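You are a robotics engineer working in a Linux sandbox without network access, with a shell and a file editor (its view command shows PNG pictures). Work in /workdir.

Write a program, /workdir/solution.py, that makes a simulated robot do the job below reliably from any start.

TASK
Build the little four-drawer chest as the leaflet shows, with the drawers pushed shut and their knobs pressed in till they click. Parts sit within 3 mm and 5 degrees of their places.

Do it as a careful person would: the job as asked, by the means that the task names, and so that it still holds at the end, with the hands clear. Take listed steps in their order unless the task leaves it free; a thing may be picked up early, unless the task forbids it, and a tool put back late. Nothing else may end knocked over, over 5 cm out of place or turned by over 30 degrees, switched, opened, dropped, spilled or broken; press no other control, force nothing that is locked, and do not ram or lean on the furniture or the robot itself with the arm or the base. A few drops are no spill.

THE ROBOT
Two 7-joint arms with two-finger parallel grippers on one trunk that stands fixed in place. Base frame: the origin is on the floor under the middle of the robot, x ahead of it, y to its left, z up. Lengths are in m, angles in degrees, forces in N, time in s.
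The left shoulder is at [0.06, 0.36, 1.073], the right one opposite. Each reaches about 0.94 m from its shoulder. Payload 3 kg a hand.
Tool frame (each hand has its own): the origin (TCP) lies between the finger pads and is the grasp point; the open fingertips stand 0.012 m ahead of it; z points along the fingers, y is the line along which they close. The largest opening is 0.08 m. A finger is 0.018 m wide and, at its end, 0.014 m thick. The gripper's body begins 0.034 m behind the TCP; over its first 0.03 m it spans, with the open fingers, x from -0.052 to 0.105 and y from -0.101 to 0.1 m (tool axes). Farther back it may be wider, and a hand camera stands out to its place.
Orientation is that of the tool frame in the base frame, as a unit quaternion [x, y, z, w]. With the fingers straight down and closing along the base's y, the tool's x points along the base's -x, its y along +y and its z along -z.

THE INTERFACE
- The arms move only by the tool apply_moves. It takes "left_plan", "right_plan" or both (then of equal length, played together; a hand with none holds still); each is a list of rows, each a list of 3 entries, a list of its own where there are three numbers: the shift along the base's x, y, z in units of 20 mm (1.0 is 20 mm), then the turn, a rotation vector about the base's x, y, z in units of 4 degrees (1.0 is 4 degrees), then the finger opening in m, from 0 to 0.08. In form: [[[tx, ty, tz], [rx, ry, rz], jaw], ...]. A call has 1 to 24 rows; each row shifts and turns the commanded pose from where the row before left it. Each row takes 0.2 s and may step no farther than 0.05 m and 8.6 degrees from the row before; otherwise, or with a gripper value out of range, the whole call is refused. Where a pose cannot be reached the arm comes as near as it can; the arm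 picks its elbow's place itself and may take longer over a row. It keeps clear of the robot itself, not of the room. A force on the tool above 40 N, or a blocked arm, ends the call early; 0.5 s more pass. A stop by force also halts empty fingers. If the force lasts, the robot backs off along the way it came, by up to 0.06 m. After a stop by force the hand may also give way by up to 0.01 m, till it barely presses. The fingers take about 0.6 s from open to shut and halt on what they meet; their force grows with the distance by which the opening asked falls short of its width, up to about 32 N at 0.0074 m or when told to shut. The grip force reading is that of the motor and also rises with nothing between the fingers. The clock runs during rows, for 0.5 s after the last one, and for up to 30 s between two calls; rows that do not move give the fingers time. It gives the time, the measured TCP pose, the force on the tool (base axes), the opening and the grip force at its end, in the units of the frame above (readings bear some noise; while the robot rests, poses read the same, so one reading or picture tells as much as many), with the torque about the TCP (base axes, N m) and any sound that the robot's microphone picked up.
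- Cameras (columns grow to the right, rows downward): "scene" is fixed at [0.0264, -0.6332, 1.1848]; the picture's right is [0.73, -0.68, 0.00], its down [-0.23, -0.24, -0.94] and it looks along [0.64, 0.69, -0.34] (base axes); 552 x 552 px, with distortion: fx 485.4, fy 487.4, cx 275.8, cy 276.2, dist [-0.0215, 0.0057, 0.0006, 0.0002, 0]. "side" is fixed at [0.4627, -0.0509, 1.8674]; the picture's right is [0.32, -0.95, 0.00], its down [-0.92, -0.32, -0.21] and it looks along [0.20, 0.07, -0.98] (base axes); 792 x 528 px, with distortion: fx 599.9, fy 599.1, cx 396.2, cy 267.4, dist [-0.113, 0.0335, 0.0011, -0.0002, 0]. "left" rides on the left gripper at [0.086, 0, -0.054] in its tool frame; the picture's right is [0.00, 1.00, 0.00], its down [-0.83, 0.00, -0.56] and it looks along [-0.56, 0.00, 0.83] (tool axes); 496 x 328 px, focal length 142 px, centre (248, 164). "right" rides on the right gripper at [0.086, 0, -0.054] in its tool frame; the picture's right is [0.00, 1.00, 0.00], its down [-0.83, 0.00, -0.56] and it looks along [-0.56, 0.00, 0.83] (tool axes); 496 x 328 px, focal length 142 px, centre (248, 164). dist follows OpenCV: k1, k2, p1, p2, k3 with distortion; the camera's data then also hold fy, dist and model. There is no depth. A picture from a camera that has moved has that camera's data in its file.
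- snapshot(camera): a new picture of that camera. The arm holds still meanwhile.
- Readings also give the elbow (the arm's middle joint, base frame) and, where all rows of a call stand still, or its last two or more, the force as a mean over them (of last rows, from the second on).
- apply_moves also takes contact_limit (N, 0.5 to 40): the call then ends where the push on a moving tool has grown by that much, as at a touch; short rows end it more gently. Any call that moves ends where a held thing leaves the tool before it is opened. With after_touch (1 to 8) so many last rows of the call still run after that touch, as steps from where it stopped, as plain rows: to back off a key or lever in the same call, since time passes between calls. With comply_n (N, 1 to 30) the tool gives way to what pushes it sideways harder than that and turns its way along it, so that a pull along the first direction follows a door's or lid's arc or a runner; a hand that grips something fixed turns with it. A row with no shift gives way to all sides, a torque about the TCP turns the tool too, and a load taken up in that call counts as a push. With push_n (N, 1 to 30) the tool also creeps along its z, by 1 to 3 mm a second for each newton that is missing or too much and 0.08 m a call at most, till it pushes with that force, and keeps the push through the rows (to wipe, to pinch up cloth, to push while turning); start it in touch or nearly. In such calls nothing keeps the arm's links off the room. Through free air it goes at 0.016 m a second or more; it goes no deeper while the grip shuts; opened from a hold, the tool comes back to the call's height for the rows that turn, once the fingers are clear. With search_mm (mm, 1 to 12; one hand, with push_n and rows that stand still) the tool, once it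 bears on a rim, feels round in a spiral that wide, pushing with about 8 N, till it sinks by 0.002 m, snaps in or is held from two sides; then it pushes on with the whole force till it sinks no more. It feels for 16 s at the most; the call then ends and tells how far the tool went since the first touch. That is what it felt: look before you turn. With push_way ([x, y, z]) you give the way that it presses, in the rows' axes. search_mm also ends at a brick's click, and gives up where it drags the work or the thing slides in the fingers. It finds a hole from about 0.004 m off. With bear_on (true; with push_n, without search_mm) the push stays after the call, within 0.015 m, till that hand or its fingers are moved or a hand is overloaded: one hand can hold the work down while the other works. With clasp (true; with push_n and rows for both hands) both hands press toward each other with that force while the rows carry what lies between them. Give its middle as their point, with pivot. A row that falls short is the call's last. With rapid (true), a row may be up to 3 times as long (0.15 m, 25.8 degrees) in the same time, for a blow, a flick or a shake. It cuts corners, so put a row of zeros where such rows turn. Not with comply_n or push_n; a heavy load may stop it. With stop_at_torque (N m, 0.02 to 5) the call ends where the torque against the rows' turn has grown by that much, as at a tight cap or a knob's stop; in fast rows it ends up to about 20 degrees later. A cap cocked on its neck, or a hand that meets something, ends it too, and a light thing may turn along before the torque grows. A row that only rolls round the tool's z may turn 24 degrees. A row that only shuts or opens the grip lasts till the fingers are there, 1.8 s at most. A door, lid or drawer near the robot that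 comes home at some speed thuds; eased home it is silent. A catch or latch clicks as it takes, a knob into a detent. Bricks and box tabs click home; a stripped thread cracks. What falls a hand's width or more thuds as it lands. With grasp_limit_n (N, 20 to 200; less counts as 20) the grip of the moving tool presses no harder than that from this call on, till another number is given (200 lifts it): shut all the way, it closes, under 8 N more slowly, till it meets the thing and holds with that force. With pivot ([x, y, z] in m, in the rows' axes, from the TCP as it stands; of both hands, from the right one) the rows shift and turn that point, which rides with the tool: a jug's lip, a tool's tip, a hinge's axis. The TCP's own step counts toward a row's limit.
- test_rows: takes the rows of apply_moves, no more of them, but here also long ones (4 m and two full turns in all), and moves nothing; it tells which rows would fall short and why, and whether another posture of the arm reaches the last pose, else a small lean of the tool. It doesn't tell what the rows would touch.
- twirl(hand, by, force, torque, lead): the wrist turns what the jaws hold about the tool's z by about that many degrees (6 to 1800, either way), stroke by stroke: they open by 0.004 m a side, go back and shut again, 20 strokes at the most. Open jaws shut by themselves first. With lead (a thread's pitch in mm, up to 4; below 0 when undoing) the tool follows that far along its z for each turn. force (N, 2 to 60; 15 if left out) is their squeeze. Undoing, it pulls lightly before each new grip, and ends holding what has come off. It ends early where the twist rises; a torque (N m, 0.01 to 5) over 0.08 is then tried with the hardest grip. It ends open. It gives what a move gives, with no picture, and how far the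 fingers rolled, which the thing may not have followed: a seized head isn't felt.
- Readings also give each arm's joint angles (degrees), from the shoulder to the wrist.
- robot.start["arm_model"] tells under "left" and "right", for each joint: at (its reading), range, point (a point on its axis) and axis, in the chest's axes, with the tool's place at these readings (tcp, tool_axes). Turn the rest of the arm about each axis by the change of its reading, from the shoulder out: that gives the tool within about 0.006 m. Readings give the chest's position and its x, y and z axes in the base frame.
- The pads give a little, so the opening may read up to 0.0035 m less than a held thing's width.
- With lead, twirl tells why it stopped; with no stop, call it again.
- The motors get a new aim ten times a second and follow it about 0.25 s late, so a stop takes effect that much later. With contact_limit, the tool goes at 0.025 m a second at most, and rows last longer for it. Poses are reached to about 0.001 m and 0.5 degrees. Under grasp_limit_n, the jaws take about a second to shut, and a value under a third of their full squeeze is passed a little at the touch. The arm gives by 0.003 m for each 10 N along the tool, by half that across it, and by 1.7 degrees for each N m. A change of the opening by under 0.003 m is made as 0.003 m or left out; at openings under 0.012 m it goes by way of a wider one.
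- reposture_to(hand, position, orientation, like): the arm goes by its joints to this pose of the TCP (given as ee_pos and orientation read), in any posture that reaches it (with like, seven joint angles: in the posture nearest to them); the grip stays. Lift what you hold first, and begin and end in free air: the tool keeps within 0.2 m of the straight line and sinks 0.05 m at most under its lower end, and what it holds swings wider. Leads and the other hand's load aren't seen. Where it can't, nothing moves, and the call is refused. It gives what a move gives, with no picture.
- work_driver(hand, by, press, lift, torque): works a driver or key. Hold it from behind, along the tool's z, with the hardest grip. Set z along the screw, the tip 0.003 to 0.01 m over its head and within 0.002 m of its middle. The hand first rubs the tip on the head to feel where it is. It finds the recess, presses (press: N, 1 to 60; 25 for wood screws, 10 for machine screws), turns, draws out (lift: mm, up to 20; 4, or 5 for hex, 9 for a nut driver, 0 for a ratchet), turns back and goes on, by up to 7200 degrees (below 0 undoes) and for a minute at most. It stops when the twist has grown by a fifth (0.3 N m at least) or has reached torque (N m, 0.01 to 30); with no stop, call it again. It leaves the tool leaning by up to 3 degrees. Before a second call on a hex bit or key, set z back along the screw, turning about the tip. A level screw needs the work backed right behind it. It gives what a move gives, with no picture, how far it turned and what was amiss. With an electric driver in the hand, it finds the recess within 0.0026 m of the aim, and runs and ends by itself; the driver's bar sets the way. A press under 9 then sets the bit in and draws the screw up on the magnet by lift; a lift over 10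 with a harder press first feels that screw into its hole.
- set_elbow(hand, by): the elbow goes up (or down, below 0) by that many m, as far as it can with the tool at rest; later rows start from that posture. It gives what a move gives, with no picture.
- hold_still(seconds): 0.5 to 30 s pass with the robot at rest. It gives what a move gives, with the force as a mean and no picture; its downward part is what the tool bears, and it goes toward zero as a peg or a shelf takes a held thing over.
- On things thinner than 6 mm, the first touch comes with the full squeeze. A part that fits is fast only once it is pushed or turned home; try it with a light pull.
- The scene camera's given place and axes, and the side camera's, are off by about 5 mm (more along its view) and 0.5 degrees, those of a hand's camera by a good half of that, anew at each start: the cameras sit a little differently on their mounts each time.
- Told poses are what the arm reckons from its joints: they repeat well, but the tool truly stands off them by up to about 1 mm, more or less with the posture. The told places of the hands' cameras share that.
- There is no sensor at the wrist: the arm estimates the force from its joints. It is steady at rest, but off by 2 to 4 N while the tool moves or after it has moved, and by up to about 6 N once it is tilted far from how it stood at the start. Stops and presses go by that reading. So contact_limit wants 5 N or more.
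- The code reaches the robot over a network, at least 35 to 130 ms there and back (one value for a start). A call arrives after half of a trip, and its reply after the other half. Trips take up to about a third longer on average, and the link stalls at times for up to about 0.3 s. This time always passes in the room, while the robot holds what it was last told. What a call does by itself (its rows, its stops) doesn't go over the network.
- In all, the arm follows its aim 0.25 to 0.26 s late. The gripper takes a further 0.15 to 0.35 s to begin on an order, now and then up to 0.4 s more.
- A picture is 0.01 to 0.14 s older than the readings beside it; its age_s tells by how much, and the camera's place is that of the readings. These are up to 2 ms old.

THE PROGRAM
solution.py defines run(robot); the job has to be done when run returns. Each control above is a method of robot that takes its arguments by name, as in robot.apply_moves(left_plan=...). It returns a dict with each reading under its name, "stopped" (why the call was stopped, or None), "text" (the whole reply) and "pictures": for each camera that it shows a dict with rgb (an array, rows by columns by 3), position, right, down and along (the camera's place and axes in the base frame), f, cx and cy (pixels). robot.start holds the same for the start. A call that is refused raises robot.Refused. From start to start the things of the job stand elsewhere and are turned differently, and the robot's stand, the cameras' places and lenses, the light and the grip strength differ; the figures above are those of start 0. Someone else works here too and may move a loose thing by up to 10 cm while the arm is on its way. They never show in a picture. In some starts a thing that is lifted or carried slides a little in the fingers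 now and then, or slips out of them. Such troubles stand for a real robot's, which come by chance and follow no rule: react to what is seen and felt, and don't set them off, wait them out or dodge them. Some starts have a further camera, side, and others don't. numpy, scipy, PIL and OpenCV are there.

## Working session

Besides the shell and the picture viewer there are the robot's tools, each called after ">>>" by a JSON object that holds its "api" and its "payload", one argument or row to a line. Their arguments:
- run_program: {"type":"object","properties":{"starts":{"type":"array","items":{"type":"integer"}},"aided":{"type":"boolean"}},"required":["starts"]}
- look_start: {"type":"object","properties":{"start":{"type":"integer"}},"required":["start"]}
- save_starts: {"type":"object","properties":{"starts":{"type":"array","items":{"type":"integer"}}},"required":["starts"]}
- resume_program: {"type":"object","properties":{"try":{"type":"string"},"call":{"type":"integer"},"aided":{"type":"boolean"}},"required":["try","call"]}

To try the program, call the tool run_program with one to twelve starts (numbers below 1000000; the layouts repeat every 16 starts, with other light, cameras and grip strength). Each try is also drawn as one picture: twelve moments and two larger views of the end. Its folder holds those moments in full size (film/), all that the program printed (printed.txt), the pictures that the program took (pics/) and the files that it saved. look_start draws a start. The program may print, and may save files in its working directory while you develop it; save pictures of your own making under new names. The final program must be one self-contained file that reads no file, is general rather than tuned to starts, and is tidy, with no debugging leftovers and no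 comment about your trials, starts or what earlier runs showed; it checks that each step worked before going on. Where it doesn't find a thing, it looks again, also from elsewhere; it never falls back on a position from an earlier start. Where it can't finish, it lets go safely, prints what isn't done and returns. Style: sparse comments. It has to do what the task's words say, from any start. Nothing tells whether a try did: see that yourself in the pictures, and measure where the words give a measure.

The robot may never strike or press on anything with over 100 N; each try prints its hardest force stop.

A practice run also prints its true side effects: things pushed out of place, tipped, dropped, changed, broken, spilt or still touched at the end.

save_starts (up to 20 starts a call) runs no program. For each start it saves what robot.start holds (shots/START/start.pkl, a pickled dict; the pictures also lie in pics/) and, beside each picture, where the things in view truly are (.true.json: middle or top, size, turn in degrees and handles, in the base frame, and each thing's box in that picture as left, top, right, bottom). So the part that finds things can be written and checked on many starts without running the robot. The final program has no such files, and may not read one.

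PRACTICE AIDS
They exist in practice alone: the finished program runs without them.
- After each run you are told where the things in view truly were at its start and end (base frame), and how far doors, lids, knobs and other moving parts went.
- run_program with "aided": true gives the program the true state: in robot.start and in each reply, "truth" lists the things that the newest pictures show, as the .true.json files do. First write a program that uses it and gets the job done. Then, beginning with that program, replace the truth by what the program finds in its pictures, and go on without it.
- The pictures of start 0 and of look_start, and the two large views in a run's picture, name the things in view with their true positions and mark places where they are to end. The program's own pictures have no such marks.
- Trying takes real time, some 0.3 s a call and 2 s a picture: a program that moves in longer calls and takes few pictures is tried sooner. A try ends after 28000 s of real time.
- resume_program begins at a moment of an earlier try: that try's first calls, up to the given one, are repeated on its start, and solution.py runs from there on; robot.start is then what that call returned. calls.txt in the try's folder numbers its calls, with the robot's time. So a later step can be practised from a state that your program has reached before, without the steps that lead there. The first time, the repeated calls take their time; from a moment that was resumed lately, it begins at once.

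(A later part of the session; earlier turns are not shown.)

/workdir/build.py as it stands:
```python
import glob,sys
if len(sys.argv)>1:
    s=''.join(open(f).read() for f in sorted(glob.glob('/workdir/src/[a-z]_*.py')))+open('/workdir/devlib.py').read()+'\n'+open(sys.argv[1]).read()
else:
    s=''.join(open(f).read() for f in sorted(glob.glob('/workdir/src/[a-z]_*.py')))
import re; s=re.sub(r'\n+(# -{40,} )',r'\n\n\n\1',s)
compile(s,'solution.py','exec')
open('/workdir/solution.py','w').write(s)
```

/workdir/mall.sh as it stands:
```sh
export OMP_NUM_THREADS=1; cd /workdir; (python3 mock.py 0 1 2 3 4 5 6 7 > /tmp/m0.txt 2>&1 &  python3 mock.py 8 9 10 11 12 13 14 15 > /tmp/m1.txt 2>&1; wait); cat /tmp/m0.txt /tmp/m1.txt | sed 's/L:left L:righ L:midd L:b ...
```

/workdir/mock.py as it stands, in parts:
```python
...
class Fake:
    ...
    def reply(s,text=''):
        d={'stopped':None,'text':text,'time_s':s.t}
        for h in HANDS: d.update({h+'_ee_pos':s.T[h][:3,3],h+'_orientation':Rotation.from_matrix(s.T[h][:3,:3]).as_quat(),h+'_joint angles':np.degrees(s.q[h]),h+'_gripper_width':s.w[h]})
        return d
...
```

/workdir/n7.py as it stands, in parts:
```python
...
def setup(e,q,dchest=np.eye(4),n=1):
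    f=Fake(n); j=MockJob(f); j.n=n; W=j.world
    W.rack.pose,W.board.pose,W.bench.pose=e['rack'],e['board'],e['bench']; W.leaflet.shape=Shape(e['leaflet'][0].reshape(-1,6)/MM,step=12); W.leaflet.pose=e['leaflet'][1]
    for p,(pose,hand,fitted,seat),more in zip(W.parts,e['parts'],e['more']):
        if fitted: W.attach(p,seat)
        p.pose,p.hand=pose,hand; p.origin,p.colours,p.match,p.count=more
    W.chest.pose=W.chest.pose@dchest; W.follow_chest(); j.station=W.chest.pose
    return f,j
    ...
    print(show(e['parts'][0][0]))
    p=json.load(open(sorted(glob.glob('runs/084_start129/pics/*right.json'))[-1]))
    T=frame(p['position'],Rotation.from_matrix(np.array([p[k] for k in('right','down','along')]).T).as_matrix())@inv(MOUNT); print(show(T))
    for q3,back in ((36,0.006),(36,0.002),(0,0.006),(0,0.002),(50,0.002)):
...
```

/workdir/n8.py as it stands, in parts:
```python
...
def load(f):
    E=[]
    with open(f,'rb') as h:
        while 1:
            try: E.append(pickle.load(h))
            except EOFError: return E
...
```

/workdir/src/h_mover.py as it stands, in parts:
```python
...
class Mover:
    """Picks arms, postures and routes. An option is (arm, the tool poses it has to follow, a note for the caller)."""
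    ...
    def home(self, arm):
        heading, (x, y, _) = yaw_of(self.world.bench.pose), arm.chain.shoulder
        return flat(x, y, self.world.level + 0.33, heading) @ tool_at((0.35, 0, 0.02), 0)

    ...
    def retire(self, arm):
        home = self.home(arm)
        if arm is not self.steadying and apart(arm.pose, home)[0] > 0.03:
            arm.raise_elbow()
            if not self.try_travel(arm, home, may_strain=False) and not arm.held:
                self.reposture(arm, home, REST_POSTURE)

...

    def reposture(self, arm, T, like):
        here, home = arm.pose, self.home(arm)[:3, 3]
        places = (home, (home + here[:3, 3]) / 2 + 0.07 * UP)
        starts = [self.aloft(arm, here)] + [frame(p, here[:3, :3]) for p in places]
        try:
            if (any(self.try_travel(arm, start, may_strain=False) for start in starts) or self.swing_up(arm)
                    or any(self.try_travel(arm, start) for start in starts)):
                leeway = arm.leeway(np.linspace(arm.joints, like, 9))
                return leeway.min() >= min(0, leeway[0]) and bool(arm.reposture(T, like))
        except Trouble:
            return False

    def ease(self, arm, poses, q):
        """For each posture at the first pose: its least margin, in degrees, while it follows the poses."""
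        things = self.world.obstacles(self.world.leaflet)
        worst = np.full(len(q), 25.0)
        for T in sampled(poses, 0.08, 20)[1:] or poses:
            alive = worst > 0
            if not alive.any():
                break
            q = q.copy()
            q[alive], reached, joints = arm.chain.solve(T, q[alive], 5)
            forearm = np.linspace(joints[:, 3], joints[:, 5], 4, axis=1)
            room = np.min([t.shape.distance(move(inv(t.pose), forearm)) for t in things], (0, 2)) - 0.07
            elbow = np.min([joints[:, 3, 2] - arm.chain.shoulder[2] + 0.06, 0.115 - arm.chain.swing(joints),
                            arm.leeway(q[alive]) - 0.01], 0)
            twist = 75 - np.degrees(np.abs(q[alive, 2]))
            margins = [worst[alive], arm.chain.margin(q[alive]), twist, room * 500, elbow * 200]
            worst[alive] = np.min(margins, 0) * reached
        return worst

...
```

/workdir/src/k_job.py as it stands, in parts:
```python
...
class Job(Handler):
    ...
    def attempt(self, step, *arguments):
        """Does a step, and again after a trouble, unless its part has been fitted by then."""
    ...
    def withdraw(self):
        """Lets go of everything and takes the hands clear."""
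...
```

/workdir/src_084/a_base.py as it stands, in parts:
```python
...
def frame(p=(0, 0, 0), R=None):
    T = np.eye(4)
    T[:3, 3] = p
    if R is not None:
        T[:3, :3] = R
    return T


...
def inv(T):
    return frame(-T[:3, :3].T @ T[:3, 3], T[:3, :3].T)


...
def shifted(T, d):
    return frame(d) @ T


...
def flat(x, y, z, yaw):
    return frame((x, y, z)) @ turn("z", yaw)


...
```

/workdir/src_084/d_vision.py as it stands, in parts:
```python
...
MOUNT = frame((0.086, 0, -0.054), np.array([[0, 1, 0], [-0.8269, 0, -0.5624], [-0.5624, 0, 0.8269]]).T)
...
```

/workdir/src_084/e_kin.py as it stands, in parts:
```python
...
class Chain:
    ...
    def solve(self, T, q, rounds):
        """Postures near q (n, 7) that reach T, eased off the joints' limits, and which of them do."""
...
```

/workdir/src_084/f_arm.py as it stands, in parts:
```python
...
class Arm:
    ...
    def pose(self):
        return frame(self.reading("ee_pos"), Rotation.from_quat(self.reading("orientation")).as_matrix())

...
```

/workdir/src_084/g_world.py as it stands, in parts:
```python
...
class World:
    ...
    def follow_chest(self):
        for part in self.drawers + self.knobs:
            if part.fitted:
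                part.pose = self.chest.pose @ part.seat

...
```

View /tmp/sheet.png

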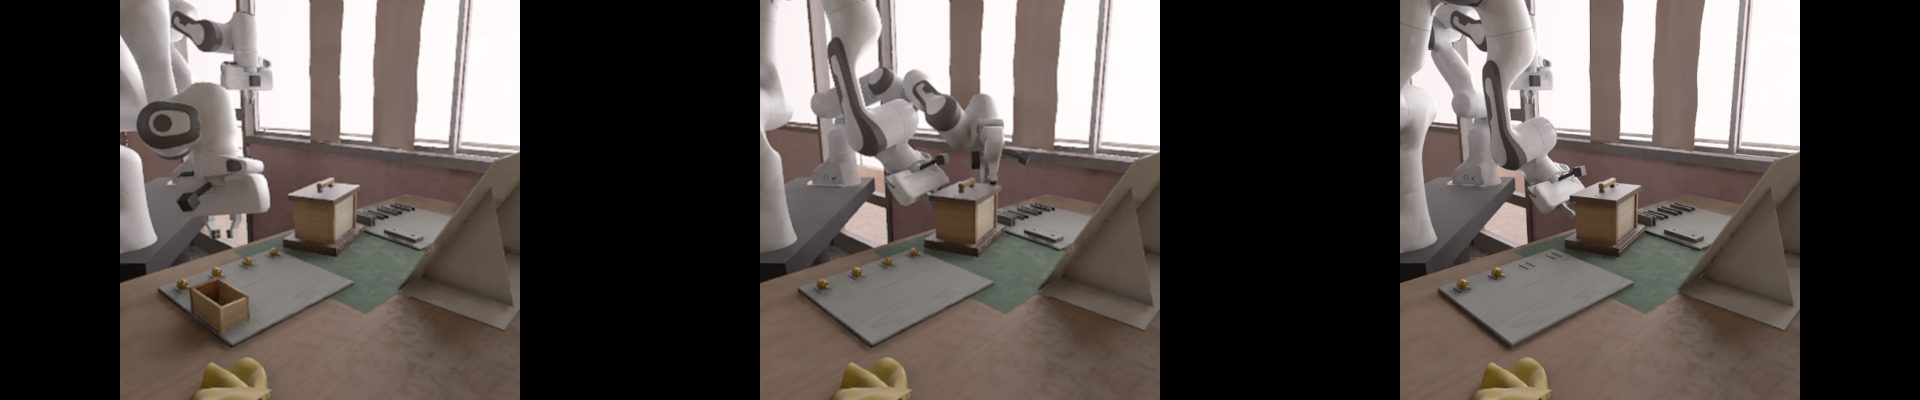

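```bash
cd /workdir && export OMP_NUM_THREADS=1; cat > n11.py <<'E'
from n7 import *
import lib
e=next(e for e in E if e['k']==21)
p=json.load(open(sorted(glob.glob('runs/084_start129/pics/*right.json'))[-1]))
T=frame(p['position'],Rotation.from_matrix(np.array([p[k] for k in('right','down','along')]).T).as_matrix())@inv(MOUNT)
import textwrap
s=open('src_084/h_mover.py').read(); ns=dict(vars(lib)); exec(textwrap.dedent(s[s.index('    def reposture'):s.index('    def ease')]),ns); new=Mover.reposture
for name,fn,q0 in (('old',ns['reposture'],[-130,-22,148]),('new',new,[-130,-22,148]),('new',new,[-142,-20,160]),('new',new,[-117,-26,137]),('new',new,[160,-22,-145])):
    Mover.reposture=fn
    f,j=setup(e,None); W=j.world; L,R=j.arms; W.chest.pose=flat(0.568,-0.3495,W.level,-116); W.follow_chest()
    A=shifted(T,-W.chest.pose[:3,1]*0.006); q=np.radians([q0+[144,-127,23,-2]])
    for _ in range(8): q,ok,pts=R.chain.solve(A,q,2)
    f.T['right'],f.q['right'],f.w['right']=A,q[0],0.03; R.jaw=0.03; f.T['left']=j.home(L); f.q['left']=L.chain.solve(f.T['left'],np.radians([[64,-39,-16,150,-11,67,10]]),5)[0][0]
    R.state.update(f.reply()); R.aim=A; L.aim=L.pose; print('\n',name,np.degrees(q).round(),ok)
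    try:
        for d in [d for d in W.drawers if d.seat[2,3]>0.05]: j.attempt(j.fit_knob,d)
        j.withdraw(); print('done',f.t)
    except Trouble as t: print('TROUBLE',t)
E
timeout 500 python3 n11.py
```

```text
 old [[-130.  -22.  148.  144. -127.   23.   -2.]] [False]
hold(-70 43 t45) trouble: no way to take a knob
hold(-70 43 t45) trouble: no way to take a knob
hold(-70 43 t45) trouble: no way to take a knob
hold(-70 43 t45) trouble: no way to take a knob
TROUBLE no way to take a knob

 new [[-130.  -22.  148.  144. -127.   23.   -2.]] [False]
hold(-70 43 t45) R:knob* down hold(-70 43 t45) R:knob** R:knob down hold(-70 43 t45) R:knob** done 191.20000000000002

 new [[-142.  -20.  160.  144. -127.   23.   -2.]] [False]
hold(-70 43 t45) R:knob* down hold(-70 43 t45) R:knob** R:knob down hold(-70 43 t45) R:knob** done 191.20000000000002

 new [[-117.  -26.  137.  144. -127.   23.   -2.]] [ True]
hold(-70 43 t45) R:knob* down hold(-70 43 t45) R:knob** R:knob down hold(-70 43 t45) R:knob** done 191.20000000000002

 new [[ 160.  -22. -145.  144. -127.   23.   -2.]] [False]
hold(-70 43 t45) R:knob* down hold(-70 43 t45) R:knob** R:knob down hold(-70 43 t45) R:knob** done 191.8
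```

```bash
cd /workdir && export OMP_NUM_THREADS=1; python3 - <<'E'
import glob,re
for f in sorted(glob.glob('runs/*/trace.txt')):
    last={}; mx=0
    for l in open(f):
        m=re.match(r'([\d.]+) (\w) (\w+) .* q(\[.*?\])',l)
        if m:
            q=eval(m[4]); mx=max(mx,abs(q[2]))
            if m[3]=='repos' and m[2] in last and abs(last[m[2]][2])>90: print(f[5:-10],m[1],last[m[2]],'->',q)
            last[m[2]]=q
    if mx>90: print(f[5:-10],'max',mx)
E
time sh mall.sh | cut -c1-200
```

```text
027_start12 785.4 [147, -6, -163, 116, -140, -16, -51] -> [0, 5, -5, 116, -10, 54, 60]
027_start12 max 163
039_start5 max 162
043_start49 654.4 [-163, 29, 111, 145, -33, 31, -44] -> [-31, -38, -12, 151, -8, 66, 7]
043_start49 max 112
053_start67 max 92
075_start97 max 102
== 0 stroke(39) PANELS L:dowe L:dowe L:top H R:draw R:draw R:draw R:draw down H R:draw KNOBS down H R:knob | sim 679 real 13
== 1 station(100 8 20) 6.9s R:dowe* down stroke(27) R:left R:righ R:midd R:back R:dowe R:dowe R:top hold(-65 45 t30) R:draw* R:draw down hold(-65 45 t30) R:draw* R:draw down hold(-65 45 t30) R:draw* R
== 2 R:dowe down R:dowe down stroke(38) L:left* L:righ L:midd L:back L:dowe R:dowe L:top H R:draw R:draw R:draw R:draw down H R:draw* KNOBS down H R:knob | sim 757 real 17
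== 3 R:dowe down stroke(36) stroke(13) PANELS L:dowe L:dowe L:top H R:draw* R:draw R:draw R:draw down H R:draw* KNOBS* | sim 680 real 14
== 4 R:dowe down stroke(46) PANELS R:dowe L:dowe L:top H R:draw R:draw R:draw* R:draw down H R:draw R:knob R:knob R:knob down H R:knob R:knob down H R:knob | sim 780 real 14
== 5 L:dowe down L:dowe down stroke(51) PANELS L:dowe L:dowe L:top H R:draw R:draw R:draw R:draw down H R:draw R:knob R:knob R:knob* R:knob down H R:knob | sim 758 real 17
== 6 stroke(12) PANELS L:dowe L:dowe L:top H R:draw* R:draw R:draw R:draw down H R:draw* R:knob R:knob R:knob* R:knob down H R:knob* | sim 673 real 13
== 7 L:dowe down stroke(11) PANELS L:dowe L:dowe L:top H R:draw* R:draw R:draw R:draw down H R:draw KNOBS* | sim 661 real 19
== 8 L:dowe down R:dowe down stroke(11) stroke(8) PANELS L:dowe R:dowe L:top H R:draw* R:draw R:draw R:draw down H R:draw* KNOBS down H R:knob* | sim 762 real 19
== 9 R:dowe down stroke(20) stroke(12) PANELS L:dowe L:dowe down L:dowe L:top H R:draw R:draw R:draw R:draw down H R:draw KNOBS* | sim 701 real 21
== 10 L:dowe down stroke(24) PANELS L:dowe L:dowe down L:dowe L:top H R:draw R:draw R:draw R:draw down H R:draw KNOBS* | sim 682 real 20
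== 11 L:dowe down stroke(21) stroke(13) L:left* L:righ L:midd L:back L:dowe L:dowe L:top H R:draw* R:draw R:draw R:draw down H R:draw KNOBS* | sim 686 real 23
== 12 L:dowe down stroke(19) L:left L:righ L:midd R:back L:dowe L:dowe L:top H R:draw* R:draw R:draw down H R:draw R:draw down H R:draw R:knob R:knob* R:knob down H R:knob R:knob down H R:knob | sim 8
== 13 L:dowe down R:dowe down stroke(33) PANELS L:dowe R:dowe L:top H R:draw R:draw R:draw R:draw down H R:draw KNOBS* | sim 718 real 15
== 14 R:dowe down R:dowe down stroke(10) PANELS L:dowe R:dowe L:top H R:draw R:draw R:draw* R:draw down H R:draw R:knob R:knob R:knob down H R:knob R:knob down H R:knob* | sim 802 real 15
== 15 R:dowe down R:dowe down stroke(12) stroke(5) PANELS R:dowe R:dowe L:top H R:draw* R:draw R:draw R:draw R:knob R:knob* R:knob down H R:knob* R:knob down H R:knob* | sim 783 real 18
real	2m37.046s
user	5m5.709s
sys	0m0.113s
```

```bash
cd /workdir && grep -ci "trouble\|short\|Trace" /tmp/m0.txt /tmp/m1.txt; python3 build.py && python3 unused.py; awk 'length>120' solution.py | wc -l; diff solution_084.py.txt solution.py | grep -c '^[<>]'; cp solution.py solution_087.py.txt; cp -r src src_087
```

```text
/tmp/m0.txt:0
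/tmp/m1.txt:0
local joined kept 205
local joined kept 206
def run 2410
0
46
```

>>> {"api": "run_program", "payload": {
  "starts": [134,135,136,137,138,139,140,141,142,143,144,145],
  "aided": false
}}

```text
start 134: the program ran to its end; ended at 1087 s after 802 calls; force stops 0; side effects: none; picture: runs/087_start134/film.png
truly, at the start (base frame, m): chest plinth middle [0.777, 0.035, 0.751], turned -88.0 degrees; left side panel middle [0.638, 0.412, 0.801], turned -90.0 degrees; right side panel middle [0.638, 0.288, 0.801], turned -90.0 degrees; middle panel middle [0.635, 0.35, 0.801], turned -90.0 degrees; back panel middle [0.65, 0.21, 0.797], turned 0.0 degrees; dowel middle [0.822, 0.157, 0.755], turned 92.0 degrees; dowel middle [0.741, 0.236, 0.764], turned -79.0 degrees; chest top middle [0.824, 0.368, 0.768], turned -4.0 degrees; small drawer middle [0.777, -0.12, 0.771], turned -88.0 degrees; small drawer middle [0.779, -0.193, 0.771], turned -88.0 degrees; small drawer middle [0.781, -0.266, 0.771], turned -88.0 degrees; small drawer middle [0.783, -0.339, 0.771], turned -88.0 degrees; drawer knob middle [0.651, -0.123, 0.758], turned -88.0 degrees; drawer knob middle [0.653, -0.196, 0.758], turned -88.0 degrees; drawer knob middle [0.655, -0.269, 0.758], turned -88.0 degrees; drawer knob middle [0.657, -0.342, 0.758], turned -88.0 degrees
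truly, at the end (base frame, m): chest plinth middle [0.683, 0.065, 0.751], turned -91.0 degrees; left side panel middle [0.687, 0.129, 0.806], turned -91.0 degrees; right side panel middle [0.685, 0.0, 0.806], turned -91.0 degrees; middle panel middle [0.68, 0.064, 0.806], turned -91.0 degrees; back panel middle [0.73, 0.064, 0.81], turned -91.0 degrees; dowel middle [0.682, -0.003, 0.859], turned 3.0 degrees; dowel middle [0.684, 0.132, 0.859], turned 11.0 degrees; chest top middle [0.683, 0.065, 0.877], turned -91.0 degrees; small drawer middle [0.68, 0.031, 0.835], turned -91.0 degrees; small drawer middle [0.681, 0.098, 0.784], turned -91.0 degrees; small drawer middle [0.68, 0.031, 0.784], turned -91.0 degrees; small drawer middle [0.68, 0.098, 0.835], turned -91.0 degrees; drawer knob middle [0.629, 0.099, 0.784], turned -91.0 degrees; drawer knob middle [0.627, 0.032, 0.784], turned -91.0 degrees; drawer knob middle [0.628, 0.032, 0.835], turned -91.0 degrees; drawer knob middle [0.628, 0.098, 0.835], turned -91.0 degrees
trouble: the middle panel slipped out of the fingers
trouble: the drawer is not where it was

start 135: the program ran to its end; ended at 815 s after 615 calls; force stops 0; side effects: none; picture: runs/087_start135/film.png
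truly, at the start (base frame, m): chest plinth middle [0.825, 0.044, 0.751], turned -88.0 degrees; left side panel middle [0.68, 0.422, 0.801], turned -90.0 degrees; right side panel middle [0.68, 0.298, 0.801], turned -90.0 degrees; middle panel middle [0.677, 0.36, 0.801], turned -90.0 degrees; back panel middle [0.692, 0.22, 0.797], turned 0.0 degrees; dowel middle [0.774, 0.16, 0.755], turned 43.0 degrees; dowel middle [0.686, 0.199, 0.764], turned -132.0 degrees; chest top middle [0.872, 0.327, 0.768], turned 174.0 degrees; small drawer middle [0.832, -0.121, 0.771], turned -90.0 degrees; small drawer middle [0.832, -0.194, 0.771], turned -90.0 degrees; small drawer middle [0.832, -0.267, 0.771], turned -90.0 degrees; small drawer middle [0.832, -0.34, 0.771], turned -90.0 degrees; drawer knob middle [0.706, -0.12, 0.758], turned -90.0 degrees; drawer knob middle [0.706, -0.193, 0.758], turned -90.0 degrees; drawer knob middle [0.706, -0.266, 0.758], turned -90.0 degrees; drawer knob middle [0.706, -0.339, 0.758], turned -90.0 degrees
truly, at the end (base frame, m): chest plinth middle [0.734, 0.067, 0.751], turned -90.0 degrees; left side panel middle [0.737, 0.132, 0.806], turned -90.0 degrees; right side panel middle [0.737, 0.003, 0.806], turned -90.0 degrees; middle panel middle [0.731, 0.067, 0.806], turned -90.0 degrees; back panel middle [0.781, 0.067, 0.81], turned -90.0 degrees; dowel middle [0.734, 0.134, 0.859], turned -146.0 degrees; chest top middle [0.733, 0.067, 0.877], turned -90.0 degrees; small drawer middle [0.732, 0.034, 0.835], turned -90.0 degrees; small drawer middle [0.732, 0.101, 0.784], turned -90.0 degrees; small drawer middle [0.731, 0.034, 0.784], turned -90.0 degrees; small drawer middle [0.732, 0.101, 0.835], turned -90.0 degrees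; drawer knob middle [0.679, 0.102, 0.784], turned -90.0 degrees; drawer knob middle [0.678, 0.034, 0.784], turned -90.0 degrees; drawer knob middle [0.679, 0.034, 0.835], turned -90.0 degrees; drawer knob middle [0.679, 0.101, 0.835], turned -90.0 degrees; net curtain middle [0.501, 0.628, 1.41], its own corners [[0.393, 0.64, 0.91], [0.591, 0.635, 0.904], [0.613, 0.629, 1.905], [0.41, 0.628, 1.912]], 1% lying open

start 136: the program ran to its end; ended at 1141 s after 1249 calls; force stops 0; side effects: none; picture: runs/087_start136/film.png
truly, at the start (base frame, m): chest plinth middle [0.821, 0.041, 0.751], turned -98.0 degrees; left side panel middle [0.666, 0.411, 0.801], turned -87.0 degrees; right side panel middle [0.673, 0.287, 0.801], turned -87.0 degrees; middle panel middle [0.666, 0.349, 0.801], turned -87.0 degrees; back panel middle [0.689, 0.21, 0.797], turned 3.0 degrees; dowel middle [0.771, 0.176, 0.764], turned -115.0 degrees; dowel middle [0.691, 0.069, 0.755], turned -103.0 degrees; chest top middle [0.843, 0.35, 0.768], turned -11.0 degrees; small drawer middle [0.818, -0.12, 0.771], turned -89.0 degrees; small drawer middle [0.819, -0.193, 0.771], turned -89.0 degrees; small drawer middle [0.82, -0.266, 0.771], turned -89.0 degrees; small drawer middle [0.821, -0.339, 0.771], turned -89.0 degrees; drawer knob middle [0.692, -0.121, 0.758], turned -89.0 degrees; drawer knob middle [0.693, -0.194, 0.758], turned -89.0 degrees; drawer knob middle [0.694, -0.267, 0.758], turned -89.0 degrees; drawer knob middle [0.695, -0.34, 0.758], turned -89.0 degrees
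truly, at the end (base frame, m): chest plinth middle [0.736, 0.064, 0.751], turned -93.0 degrees; left side panel middle [0.743, 0.128, 0.806], turned -93.0 degrees; right side panel middle [0.736, 0.0, 0.806], turned -93.0 degrees; middle panel middle [0.732, 0.065, 0.806], turned -93.0 degrees; back panel middle [0.783, 0.062, 0.81], turned -93.0 degrees; dowel middle [0.732, -0.003, 0.859], turned -42.0 degrees; dowel middle [0.74, 0.131, 0.859], turned -104.0 degrees; chest top middle [0.735, 0.064, 0.877], turned -94.0 degrees; small drawer middle [0.732, 0.03, 0.835], turned -93.0 degrees; small drawer middle [0.736, 0.098, 0.784], turned -93.0 degrees; small drawer middle [0.732, 0.031, 0.784], turned -94.0 degrees; small drawer middle [0.735, 0.098, 0.835], turned -93.0 degrees; drawer knob middle [0.679, 0.035, 0.784], turned -94.0 degrees; drawer knob middle [0.683, 0.101, 0.784], turned -93.0 degrees; drawer knob middle [0.68, 0.033, 0.835], turned -93.0 degrees; drawer knob middle [0.683, 0.101, 0.835], turned -93.0 degrees
trouble: the dowel slipped out of the fingers
trouble: the knob does not click in
trouble: no way to take a knob

start 137: the program ran to its end; ended at 937 s after 700 calls; force stops 0; side effects: none; picture: runs/087_start137/film.png
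truly, at the start (base frame, m): chest plinth middle [0.828, 0.005, 0.751], turned 176.0 degrees; left side panel middle [0.695, 0.41, 0.801], turned -91.0 degrees; right side panel middle [0.693, 0.286, 0.801], turned -91.0 degrees; middle panel middle [0.691, 0.348, 0.801], turned -91.0 degrees; back panel middle [0.704, 0.208, 0.797], turned -1.0 degrees; dowel middle [0.79, 0.194, 0.764], turned 100.0 degrees; dowel middle [0.697, 0.024, 0.755], turned 153.0 degrees; chest top middle [0.864, 0.335, 0.768], turned -64.0 degrees; small drawer middle [0.832, -0.121, 0.771], turned -90.0 degrees; small drawer middle [0.832, -0.194, 0.771], turned -90.0 degrees; small drawer middle [0.832, -0.267, 0.771], turned -90.0 degrees; small drawer middle [0.832, -0.34, 0.771], turned -90.0 degrees; drawer knob middle [0.706, -0.12, 0.758], turned -90.0 degrees; drawer knob middle [0.706, -0.193, 0.758], turned -90.0 degrees; drawer knob middle [0.706, -0.266, 0.758], turned -90.0 degrees; drawer knob middle [0.706, -0.339, 0.758], turned -90.0 degrees
truly, at the end (base frame, m): chest plinth middle [0.739, 0.058, 0.751], turned -90.0 degrees; left side panel middle [0.742, 0.122, 0.806], turned -90.0 degrees; right side panel middle [0.741, -0.007, 0.806], turned -90.0 degrees; middle panel middle [0.735, 0.058, 0.806], turned -90.0 degrees; back panel middle [0.786, 0.058, 0.81], turned -90.0 degrees; dowel middle [0.739, -0.01, 0.859], turned -79.0 degrees; dowel middle [0.739, 0.125, 0.859], turned -34.0 degrees; chest top middle [0.738, 0.057, 0.877], turned -90.0 degrees; small drawer middle [0.736, 0.024, 0.835], turned -90.0 degrees; small drawer middle [0.736, 0.091, 0.784], turned -90.0 degrees; small drawer middle [0.736, 0.024, 0.784], turned -90.0 degrees;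 small drawer middle [0.736, 0.091, 0.835], turned -90.0 degrees; drawer knob middle [0.683, 0.091, 0.784], turned -90.0 degrees; drawer knob middle [0.683, 0.023, 0.784], turned -90.0 degrees; drawer knob middle [0.683, 0.024, 0.835], turned -90.0 degrees; drawer knob middle [0.683, 0.091, 0.835], turned -90.0 degrees
trouble: the drawer is not where it was

start 138: the program ran to its end; ended at 585 s after 437 calls; force stops 0; side effects: none; picture: runs/087_start138/film.png
truly, at the start (base frame, m): chest plinth middle [0.716, 0.089, 0.751], turned -8.0 degrees; left side panel middle [0.638, 0.462, 0.801], turned -90.0 degrees; right side panel middle [0.638, 0.338, 0.801], turned -90.0 degrees; middle panel middle [0.635, 0.4, 0.801], turned -90.0 degrees; back panel middle [0.65, 0.26, 0.797], turned 0.0 degrees; dowel middle [0.628, 0.207, 0.755], turned 138.0 degrees; dowel middle [0.733, 0.267, 0.764], turned 92.0 degrees; chest top middle [0.823, 0.345, 0.768], turned -179.0 degrees; small drawer middle [0.782, -0.071, 0.771], turned -90.0 degrees; small drawer middle [0.782, -0.144, 0.771], turned -90.0 degrees; small drawer middle [0.782, -0.217, 0.771], turned -90.0 degrees; small drawer middle [0.782, -0.29, 0.771], turned -90.0 degrees; drawer knob middle [0.656, -0.07, 0.758], turned -90.0 degrees; drawer knob middle [0.656, -0.143, 0.758], turned -90.0 degrees; drawer knob middle [0.656, -0.216, 0.758], turned -90.0 degrees; drawer knob middle [0.656, -0.289, 0.758], turned -90.0 degrees
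truly, at the end (base frame, m): chest plinth middle [0.663, 0.124, 0.751], turned -94.0 degrees; left side panel middle [0.67, 0.188, 0.806], turned -94.0 degrees; right side panel middle [0.66, 0.06, 0.806], turned -94.0 degrees; middle panel middle [0.629, 0.401, 0.801], turned -90.0 degrees; back panel middle [0.65, 0.261, 0.797], turned 0.0 degrees; dowel middle [0.593, -0.058, 0.755], turned 135.0 degrees; dowel middle [0.733, 0.268, 0.764], turned 92.0 degrees; chest top middle [0.823, 0.345, 0.768], turned -179.0 degrees; small drawer middle [0.782, -0.071, 0.771], turned -90.0 degrees; small drawer middle [0.782, -0.144, 0.771], turned -90.0 degrees; small drawer middle [0.782, -0.217, 0.771], turned -90.0 degrees; small drawer middle [0.782, -0.29, 0.771], turned -90.0 degrees; drawer knob middle [0.656, -0.07, 0.758], turned -90.0 degrees; drawer knob middle [0.656, -0.143, 0.758], turned -90.0 degrees; drawer knob middle [0.656, -0.216, 0.758], turned -90.0 degrees; drawer knob middle [0.656, -0.289, 0.758], turned -90.0 degrees
trouble: the middle panel does not go into its seat
trouble: the middle panel does not go into its seat
trouble: the middle panel does not go into its seat
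trouble: the middle panel does not go into its seat
Not finished: the middle panel does not go into its seat - not fitted: middle panel, back panel, dowel, dowel, top, drawer, drawer, drawer, drawer, knob, knob, knob, knob

start 139: the program ran to its end; ended at 364 s after 268 calls; force stops 0; side effects: none; picture: runs/087_start139/film.png
truly, at the start (base frame, m): chest plinth middle [0.853, 0.009, 0.751], turned 9.0 degrees; left side panel middle [0.673, 0.409, 0.801], turned -88.0 degrees; right side panel middle [0.678, 0.285, 0.801], turned -88.0 degrees; middle panel middle [0.673, 0.347, 0.801], turned -88.0 degrees; back panel middle [0.693, 0.207, 0.797], turned 2.0 degrees; dowel middle [0.721, 0.098, 0.755], turned 50.0 degrees; chest top middle [0.851, 0.328, 0.768], turned 109.0 degrees; small drawer middle [0.832, -0.121, 0.771], turned -90.0 degrees; small drawer middle [0.832, -0.194, 0.771], turned -90.0 degrees; small drawer middle [0.832, -0.267, 0.771], turned -90.0 degrees; small drawer middle [0.832, -0.34, 0.771], turned -90.0 degrees; drawer knob middle [0.706, -0.12, 0.758], turned -90.0 degrees; drawer knob middle [0.706, -0.193, 0.758], turned -90.0 degrees; drawer knob middle [0.706, -0.266, 0.758], turned -90.0 degrees; drawer knob middle [0.706, -0.339, 0.758], turned -90.0 degrees; panel rack middle [0.759, 0.315, 0.758], turned -88.0 degrees
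truly, at the end (base frame, m): chest plinth middle [0.728, 0.066, 0.751], turned -87.0 degrees; left side panel middle [0.728, 0.131, 0.806], turned -87.0 degrees; right side panel middle [0.735, 0.002, 0.806], turned -87.0 degrees; middle panel middle [0.692, 0.244, 0.801], turned -88.0 degrees; back panel middle [0.693, 0.207, 0.797], turned 2.0 degrees; dowel middle [0.641, -0.111, 0.755], turned 50.0 degrees; chest top middle [0.851, 0.328, 0.768], turned 109.0 degrees; small drawer middle [0.832, -0.121, 0.771], turned -90.0 degrees; small drawer middle [0.832, -0.194, 0.771], turned -90.0 degrees; small drawer middle [0.832, -0.267, 0.771], turned -90.0 degrees; small drawer middle [0.832, -0.34, 0.771], turned -90.0 degrees; drawer knob middle [0.706, -0.12, 0.758], turned -90.0 degrees; drawer knob middle [0.706, -0.193, 0.758], turned -90.0 degrees; drawer knob middle [0.706, -0.266, 0.758], turned -90.0 degrees; drawer knob middle [0.706, -0.339, 0.758], turned -90.0 degrees; net curtain middle [0.501, 0.628, 1.41], its own corners [[0.393, 0.64, 0.91], [0.591, 0.635, 0.904], [0.613, 0.629, 1.905], [0.41, 0.628, 1.912]], 1% lying open
trouble: the middle panel slipped out of the fingers
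trouble: no way to fit the middle panel
trouble: no way to fit the middle panel
trouble: no way to fit the middle panel
trouble: no way to fit the middle panel
Not finished: no way to fit the middle panel - not fitted: middle panel, back panel, dowel, dowel, top, drawer, drawer, drawer, drawer, knob, knob, knob, knob

start 140: the program ran to its end; ended at 1046 s after 775 calls; force stops 0; side effects: none; picture: runs/087_start140/film.png
truly, at the start (base frame, m): chest plinth middle [0.754, -0.084, 0.751], turned -177.0 degrees; left side panel middle [0.638, 0.312, 0.801], turned -90.0 degrees; right side panel middle [0.638, 0.188, 0.801], turned -90.0 degrees; middle panel middle [0.635, 0.25, 0.801], turned -90.0 degrees; back panel middle [0.65, 0.11, 0.797], turned 0.0 degrees; dowel middle [0.838, 0.051, 0.755], turned -35.0 degrees; dowel middle [0.644, 0.134, 0.764], turned -6.0 degrees; chest top middle [0.83, 0.247, 0.768], turned 11.0 degrees; small drawer middle [0.782, -0.221, 0.771], turned -90.0 degrees; small drawer middle [0.782, -0.294, 0.771], turned -90.0 degrees; small drawer middle [0.782, -0.367, 0.771], turned -90.0 degrees; small drawer middle [0.782, -0.44, 0.771], turned -90.0 degrees; drawer knob middle [0.656, -0.22, 0.758], turned -90.0 degrees; drawer knob middle [0.656, -0.293, 0.758], turned -90.0 degrees; drawer knob middle [0.656, -0.366, 0.758], turned -90.0 degrees; drawer knob middle [0.656, -0.439, 0.758], turned -90.0 degrees
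truly, at the end (base frame, m): chest plinth middle [0.678, -0.04, 0.751], turned -92.0 degrees; left side panel middle [0.683, 0.024, 0.806], turned -92.0 degrees; right side panel middle [0.679, -0.104, 0.806], turned -92.0 degrees; middle panel middle [0.675, -0.039, 0.806], turned -92.0 degrees; back panel middle [0.725, -0.041, 0.81], turned -92.0 degrees; dowel middle [0.68, 0.027, 0.859], turned 145.0 degrees; chest top middle [0.677, -0.04, 0.877], turned 88.0 degrees; small drawer middle [0.677, -0.006, 0.835], turned -92.0 degrees; small drawer middle [0.677, -0.006, 0.784], turned -92.0 degrees; small drawer middle [0.673, -0.073, 0.784], turned -92.0 degrees; small drawer middle [0.674, -0.073, 0.835], turned -92.0 degrees; drawer knob middle [0.624, -0.004, 0.784], turned -92.0 degrees; drawer knob middle [0.621, -0.071, 0.784], turned -92.0 degrees; drawer knob middle [0.624, -0.004, 0.835], turned -92.0 degrees; drawer knob middle [0.621, -0.071, 0.835], turned -92.0 degrees; net curtain middle [0.451, 0.528, 1.41], its own corners [[0.343, 0.54, 0.91], [0.541, 0.535, 0.904], [0.563, 0.529, 1.905], [0.36, 0.528, 1.912]], 1% lying open

start 141: the program ran to its end; ended at 891 s after 646 calls; force stops 0; side effects: none; picture: runs/087_start141/film.png
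truly, at the start (base frame, m): chest plinth middle [0.859, 0.053, 0.751], turned -10.0 degrees; left side panel middle [0.687, 0.418, 0.801], turned -90.0 degrees; right side panel middle [0.688, 0.294, 0.801], turned -90.0 degrees; middle panel middle [0.684, 0.356, 0.801], turned -90.0 degrees; back panel middle [0.7, 0.216, 0.797], turned 0.0 degrees; dowel middle [0.698, 0.045, 0.755], turned 180.0 degrees; dowel middle [0.694, 0.076, 0.755], turned -47.0 degrees; chest top middle [0.849, 0.362, 0.768], turned -90.0 degrees; small drawer middle [0.833, -0.12, 0.771], turned -91.0 degrees; small drawer middle [0.832, -0.193, 0.771], turned -91.0 degrees; small drawer middle [0.831, -0.266, 0.771], turned -91.0 degrees; small drawer middle [0.83, -0.339, 0.771], turned -91.0 degrees; drawer knob middle [0.708, -0.117, 0.758], turned -91.0 degrees; drawer knob middle [0.707, -0.19, 0.758], turned -91.0 degrees; drawer knob middle [0.706, -0.263, 0.758], turned -91.0 degrees; drawer knob middle [0.705, -0.336, 0.758], turned -91.0 degrees
truly, at the end (base frame, m): chest plinth middle [0.734, 0.063, 0.751], turned -90.0 degrees; left side panel middle [0.737, 0.128, 0.806], turned -90.0 degrees; right side panel middle [0.737, -0.001, 0.806], turned -90.0 degrees; middle panel middle [0.731, 0.064, 0.806], turned -90.0 degrees; back panel middle [0.781, 0.063, 0.81], turned -90.0 degrees; dowel middle [0.734, 0.13, 0.859], turned 0.0 degrees; dowel middle [0.733, -0.004, 0.859], turned 123.0 degrees; chest top middle [0.733, 0.063, 0.877], turned -90.0 degrees; small drawer middle [0.731, 0.03, 0.835], turned -91.0 degrees; small drawer middle [0.731, 0.097, 0.784], turned -90.0 degrees; small drawer middle [0.731, 0.03, 0.784], turned -90.0 degrees; small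 drawer middle [0.732, 0.097, 0.835], turned -90.0 degrees; drawer knob middle [0.678, 0.098, 0.784], turned -90.0 degrees; drawer knob middle [0.679, 0.03, 0.784], turned -90.0 degrees; drawer knob middle [0.679, 0.031, 0.835], turned -91.0 degrees; drawer knob middle [0.679, 0.097, 0.835], turned -90.0 degrees

start 142: the program ran to its end; ended at 977 s after 722 calls; force stops 0; side effects: none; picture: runs/087_start142/film.png
truly, at the start (base frame, m): chest plinth middle [0.761, -0.018, 0.751], turned -100.0 degrees; left side panel middle [0.63, 0.371, 0.801], turned -89.0 degrees; right side panel middle [0.631, 0.247, 0.801], turned -89.0 degrees; middle panel middle [0.627, 0.309, 0.801], turned -89.0 degrees; back panel middle [0.644, 0.169, 0.797], turned 1.0 degrees; dowel middle [0.633, 0.095, 0.755], turned 133.0 degrees; dowel middle [0.661, 0.107, 0.755], turned -144.0 degrees; chest top middle [0.781, 0.306, 0.768], turned 89.0 degrees; small drawer middle [0.782, -0.171, 0.771], turned -90.0 degrees; small drawer middle [0.782, -0.244, 0.771], turned -90.0 degrees; small drawer middle [0.782, -0.317, 0.771], turned -90.0 degrees; small drawer middle [0.782, -0.39, 0.771], turned -90.0 degrees; drawer knob middle [0.656, -0.17, 0.758], turned -90.0 degrees; drawer knob middle [0.656, -0.243, 0.758], turned -90.0 degrees; drawer knob middle [0.656, -0.316, 0.758], turned -90.0 degrees; drawer knob middle [0.656, -0.389, 0.758], turned -90.0 degrees
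truly, at the end (base frame, m): chest plinth middle [0.687, 0.015, 0.751], turned -90.0 degrees; left side panel middle [0.69, 0.079, 0.806], turned -90.0 degrees; right side panel middle [0.69, -0.05, 0.806], turned -90.0 degrees; middle panel middle [0.683, 0.015, 0.806], turned -90.0 degrees; back panel middle [0.734, 0.014, 0.81], turned -90.0 degrees; dowel middle [0.686, 0.082, 0.859], turned -56.0 degrees; chest top middle [0.686, 0.015, 0.877], turned -90.0 degrees; small drawer middle [0.684, -0.019, 0.835], turned -90.0 degrees; small drawer middle [0.684, 0.048, 0.784], turned -90.0 degrees; small drawer middle [0.683, -0.019, 0.784], turned -90.0 degrees; small drawer middle [0.683, 0.048, 0.835], turned -90.0 degrees; drawer knob middle [0.632, 0.048, 0.784], turned -90.0 degrees; drawer knob middle [0.631, -0.019, 0.784], turned -90.0 degrees; drawer knob middle [0.632, -0.018, 0.835], turned -90.0 degrees; drawer knob middle [0.631, 0.048, 0.835], turned -90.0 degrees; net curtain middle [0.451, 0.578, 1.41], its own corners [[0.343, 0.59, 0.91], [0.541, 0.585, 0.904], [0.563, 0.579, 1.905], [0.36, 0.578, 1.912]], 1% lying open

start 143: the program ran to its end; ended at 916 s after 716 calls; force stops 0; side effects: none; picture: runs/087_start143/film.png
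truly, at the start (base frame, m): chest plinth middle [0.837, -0.005, 0.751], turned -89.0 degrees; left side panel middle [0.674, 0.374, 0.801], turned -91.0 degrees; right side panel middle [0.672, 0.25, 0.801], turned -91.0 degrees; middle panel middle [0.67, 0.312, 0.801], turned -91.0 degrees; back panel middle [0.682, 0.172, 0.797], turned -1.0 degrees; dowel middle [0.685, -0.006, 0.755], turned -61.0 degrees; dowel middle [0.683, 0.049, 0.755], turned 57.0 degrees; chest top middle [0.835, 0.314, 0.768], turned -91.0 degrees; small drawer middle [0.805, -0.172, 0.771], turned -83.0 degrees; small drawer middle [0.814, -0.244, 0.771], turned -83.0 degrees; small drawer middle [0.823, -0.317, 0.771], turned -83.0 degrees; small drawer middle [0.832, -0.389, 0.771], turned -83.0 degrees; drawer knob middle [0.681, -0.187, 0.758], turned -83.0 degrees; drawer knob middle [0.69, -0.259, 0.758], turned -83.0 degrees; drawer knob middle [0.698, -0.331, 0.758], turned -83.0 degrees; drawer knob middle [0.707, -0.404, 0.758], turned -83.0 degrees
truly, at the end (base frame, m): chest plinth middle [0.73, 0.016, 0.751], turned -91.0 degrees; left side panel middle [0.734, 0.08, 0.806], turned -91.0 degrees; right side panel middle [0.732, -0.049, 0.806], turned -91.0 degrees; middle panel middle [0.726, 0.016, 0.806], turned -91.0 degrees; back panel middle [0.777, 0.015, 0.81], turned -91.0 degrees; dowel middle [0.728, -0.052, 0.859], turned 122.0 degrees; dowel middle [0.731, 0.083, 0.859], turned -125.0 degrees; chest top middle [0.729, 0.016, 0.877], turned 89.0 degrees; small drawer middle [0.728, 0.05, 0.784], turned -91.0 degrees; small drawer middle [0.727, -0.018, 0.784], turned -91.0 degrees; small drawer middle [0.728, 0.05, 0.835], turned -91.0 degrees;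 small drawer middle [0.727, -0.018, 0.835], turned -91.0 degrees; drawer knob middle [0.676, 0.051, 0.784], turned -91.0 degrees; drawer knob middle [0.674, -0.017, 0.784], turned -91.0 degrees; drawer knob middle [0.675, 0.051, 0.835], turned -91.0 degrees; drawer knob middle [0.675, -0.017, 0.835], turned -91.0 degrees

start 144: the program ran to its end; ended at 1240 s after 842 calls; force stops 0; side effects: none; picture: runs/087_start144/film.png
truly, at the start (base frame, m): chest plinth middle [0.708, 0.043, 0.751], turned 106.0 degrees; left side panel middle [0.637, 0.421, 0.801], turned -92.0 degrees; right side panel middle [0.632, 0.297, 0.801], turned -92.0 degrees; middle panel middle [0.632, 0.359, 0.801], turned -92.0 degrees; back panel middle [0.641, 0.218, 0.797], turned -2.0 degrees; dowel middle [0.738, 0.23, 0.764], turned -51.0 degrees; dowel middle [0.643, 0.185, 0.764], turned 33.0 degrees; chest top middle [0.83, 0.371, 0.768], turned 32.0 degrees; small drawer middle [0.782, -0.121, 0.771], turned -90.0 degrees; small drawer middle [0.782, -0.194, 0.771], turned -90.0 degrees; small drawer middle [0.782, -0.267, 0.771], turned -90.0 degrees; small drawer middle [0.782, -0.34, 0.771], turned -90.0 degrees; drawer knob middle [0.656, -0.12, 0.758], turned -90.0 degrees; drawer knob middle [0.656, -0.193, 0.758], turned -90.0 degrees; drawer knob middle [0.656, -0.266, 0.758], turned -90.0 degrees; drawer knob middle [0.656, -0.339, 0.758], turned -90.0 degrees
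truly, at the end (base frame, m): chest plinth middle [0.69, 0.058, 0.751], turned -92.0 degrees; left side panel middle [0.696, 0.122, 0.806], turned -92.0 degrees; right side panel middle [0.691, -0.007, 0.806], turned -92.0 degrees; middle panel middle [0.687, 0.058, 0.806], turned -92.0 degrees; back panel middle [0.738, 0.056, 0.81], turned -92.0 degrees; dowel middle [0.688, -0.01, 0.859], turned -171.0 degrees; dowel middle [0.692, 0.125, 0.859], turned -57.0 degrees; chest top middle [0.69, 0.057, 0.877], turned 88.0 degrees; small drawer middle [0.687, 0.024, 0.835], turned -92.0 degrees; small drawer middle [0.689, 0.091, 0.784], turned -92.0 degrees; small drawer middle [0.687, 0.024, 0.784], turned -92.0 degrees; small drawer middle [0.689, 0.091, 0.835], turned -92.0 degrees; drawer knob middle [0.634, 0.026, 0.835], turned -92.0 degrees; drawer knob middle [0.637, 0.093, 0.784], turned -92.0 degrees; drawer knob middle [0.634, 0.026, 0.784], turned -92.0 degrees; drawer knob middle [0.637, 0.093, 0.835], turned 88.0 degrees
trouble: the knob does not click in
trouble: the knob does not click in
trouble: the fingers missed the knob

start 145: the program ran to its end; ended at 1256 s after 932 calls; force stops 0; side effects: none; picture: runs/087_start145/film.png
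truly, at the start (base frame, m): chest plinth middle [0.624, -0.445, 0.751], turned 118.0 degrees; left side panel middle [0.82, -0.095, 0.801], turned -140.0 degrees; right side panel middle [0.725, -0.175, 0.801], turned -140.0 degrees; middle panel middle [0.77, -0.133, 0.801], turned -140.0 degrees; back panel middle [0.673, -0.234, 0.797], turned -50.0 degrees; dowel middle [0.725, -0.261, 0.764], turned -18.0 degrees; dowel middle [0.468, -0.349, 0.755], turned 77.0 degrees; chest top middle [0.88, -0.256, 0.768], turned -140.0 degrees; small drawer middle [0.538, -0.567, 0.771], turned -135.0 degrees; small drawer middle [0.487, -0.619, 0.771], turned -135.0 degrees; small drawer middle [0.435, -0.67, 0.771], turned -135.0 degrees; small drawer middle [0.384, -0.722, 0.771], turned -135.0 degrees; drawer knob middle [0.45, -0.478, 0.758], turned -135.0 degrees; drawer knob middle [0.398, -0.529, 0.758], turned -135.0 degrees; drawer knob middle [0.347, -0.581, 0.758], turned -135.0 degrees; drawer knob middle [0.295, -0.633, 0.758], turned -135.0 degrees
truly, at the end (base frame, m): chest plinth middle [0.58, -0.359, 0.751], turned -118.0 degrees; left side panel middle [0.613, -0.303, 0.806], turned -118.0 degrees; right side panel middle [0.552, -0.417, 0.806], turned -118.0 degrees; middle panel middle [0.577, -0.358, 0.806], turned -118.0 degrees; back panel middle [0.622, -0.381, 0.81], turned -118.0 degrees; dowel middle [0.548, -0.418, 0.859], turned 139.0 degrees; dowel middle [0.612, -0.299, 0.859], turned -129.0 degrees; chest top middle [0.58, -0.358, 0.877], turned -118.0 degrees; small drawer middle [0.561, -0.387, 0.784], turned -118.0 degrees; small drawer middle [0.593, -0.328, 0.784], turned -118.0 degrees; small drawer middle [0.593, -0.328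, 0.835], turned -118.0 degrees; small drawer middle [0.562, -0.387, 0.835], turned -118.0 degrees; drawer knob middle [0.547, -0.303, 0.784], turned -118.0 degrees; drawer knob middle [0.515, -0.362, 0.784], turned -118.0 degrees; drawer knob middle [0.547, -0.303, 0.835], turned -118.0 degrees; drawer knob middle [0.515, -0.362, 0.835], turned -118.0 degrees
trouble: the drawer slipped out of the fingers
trouble: the drawer slipped out of the fingers
```

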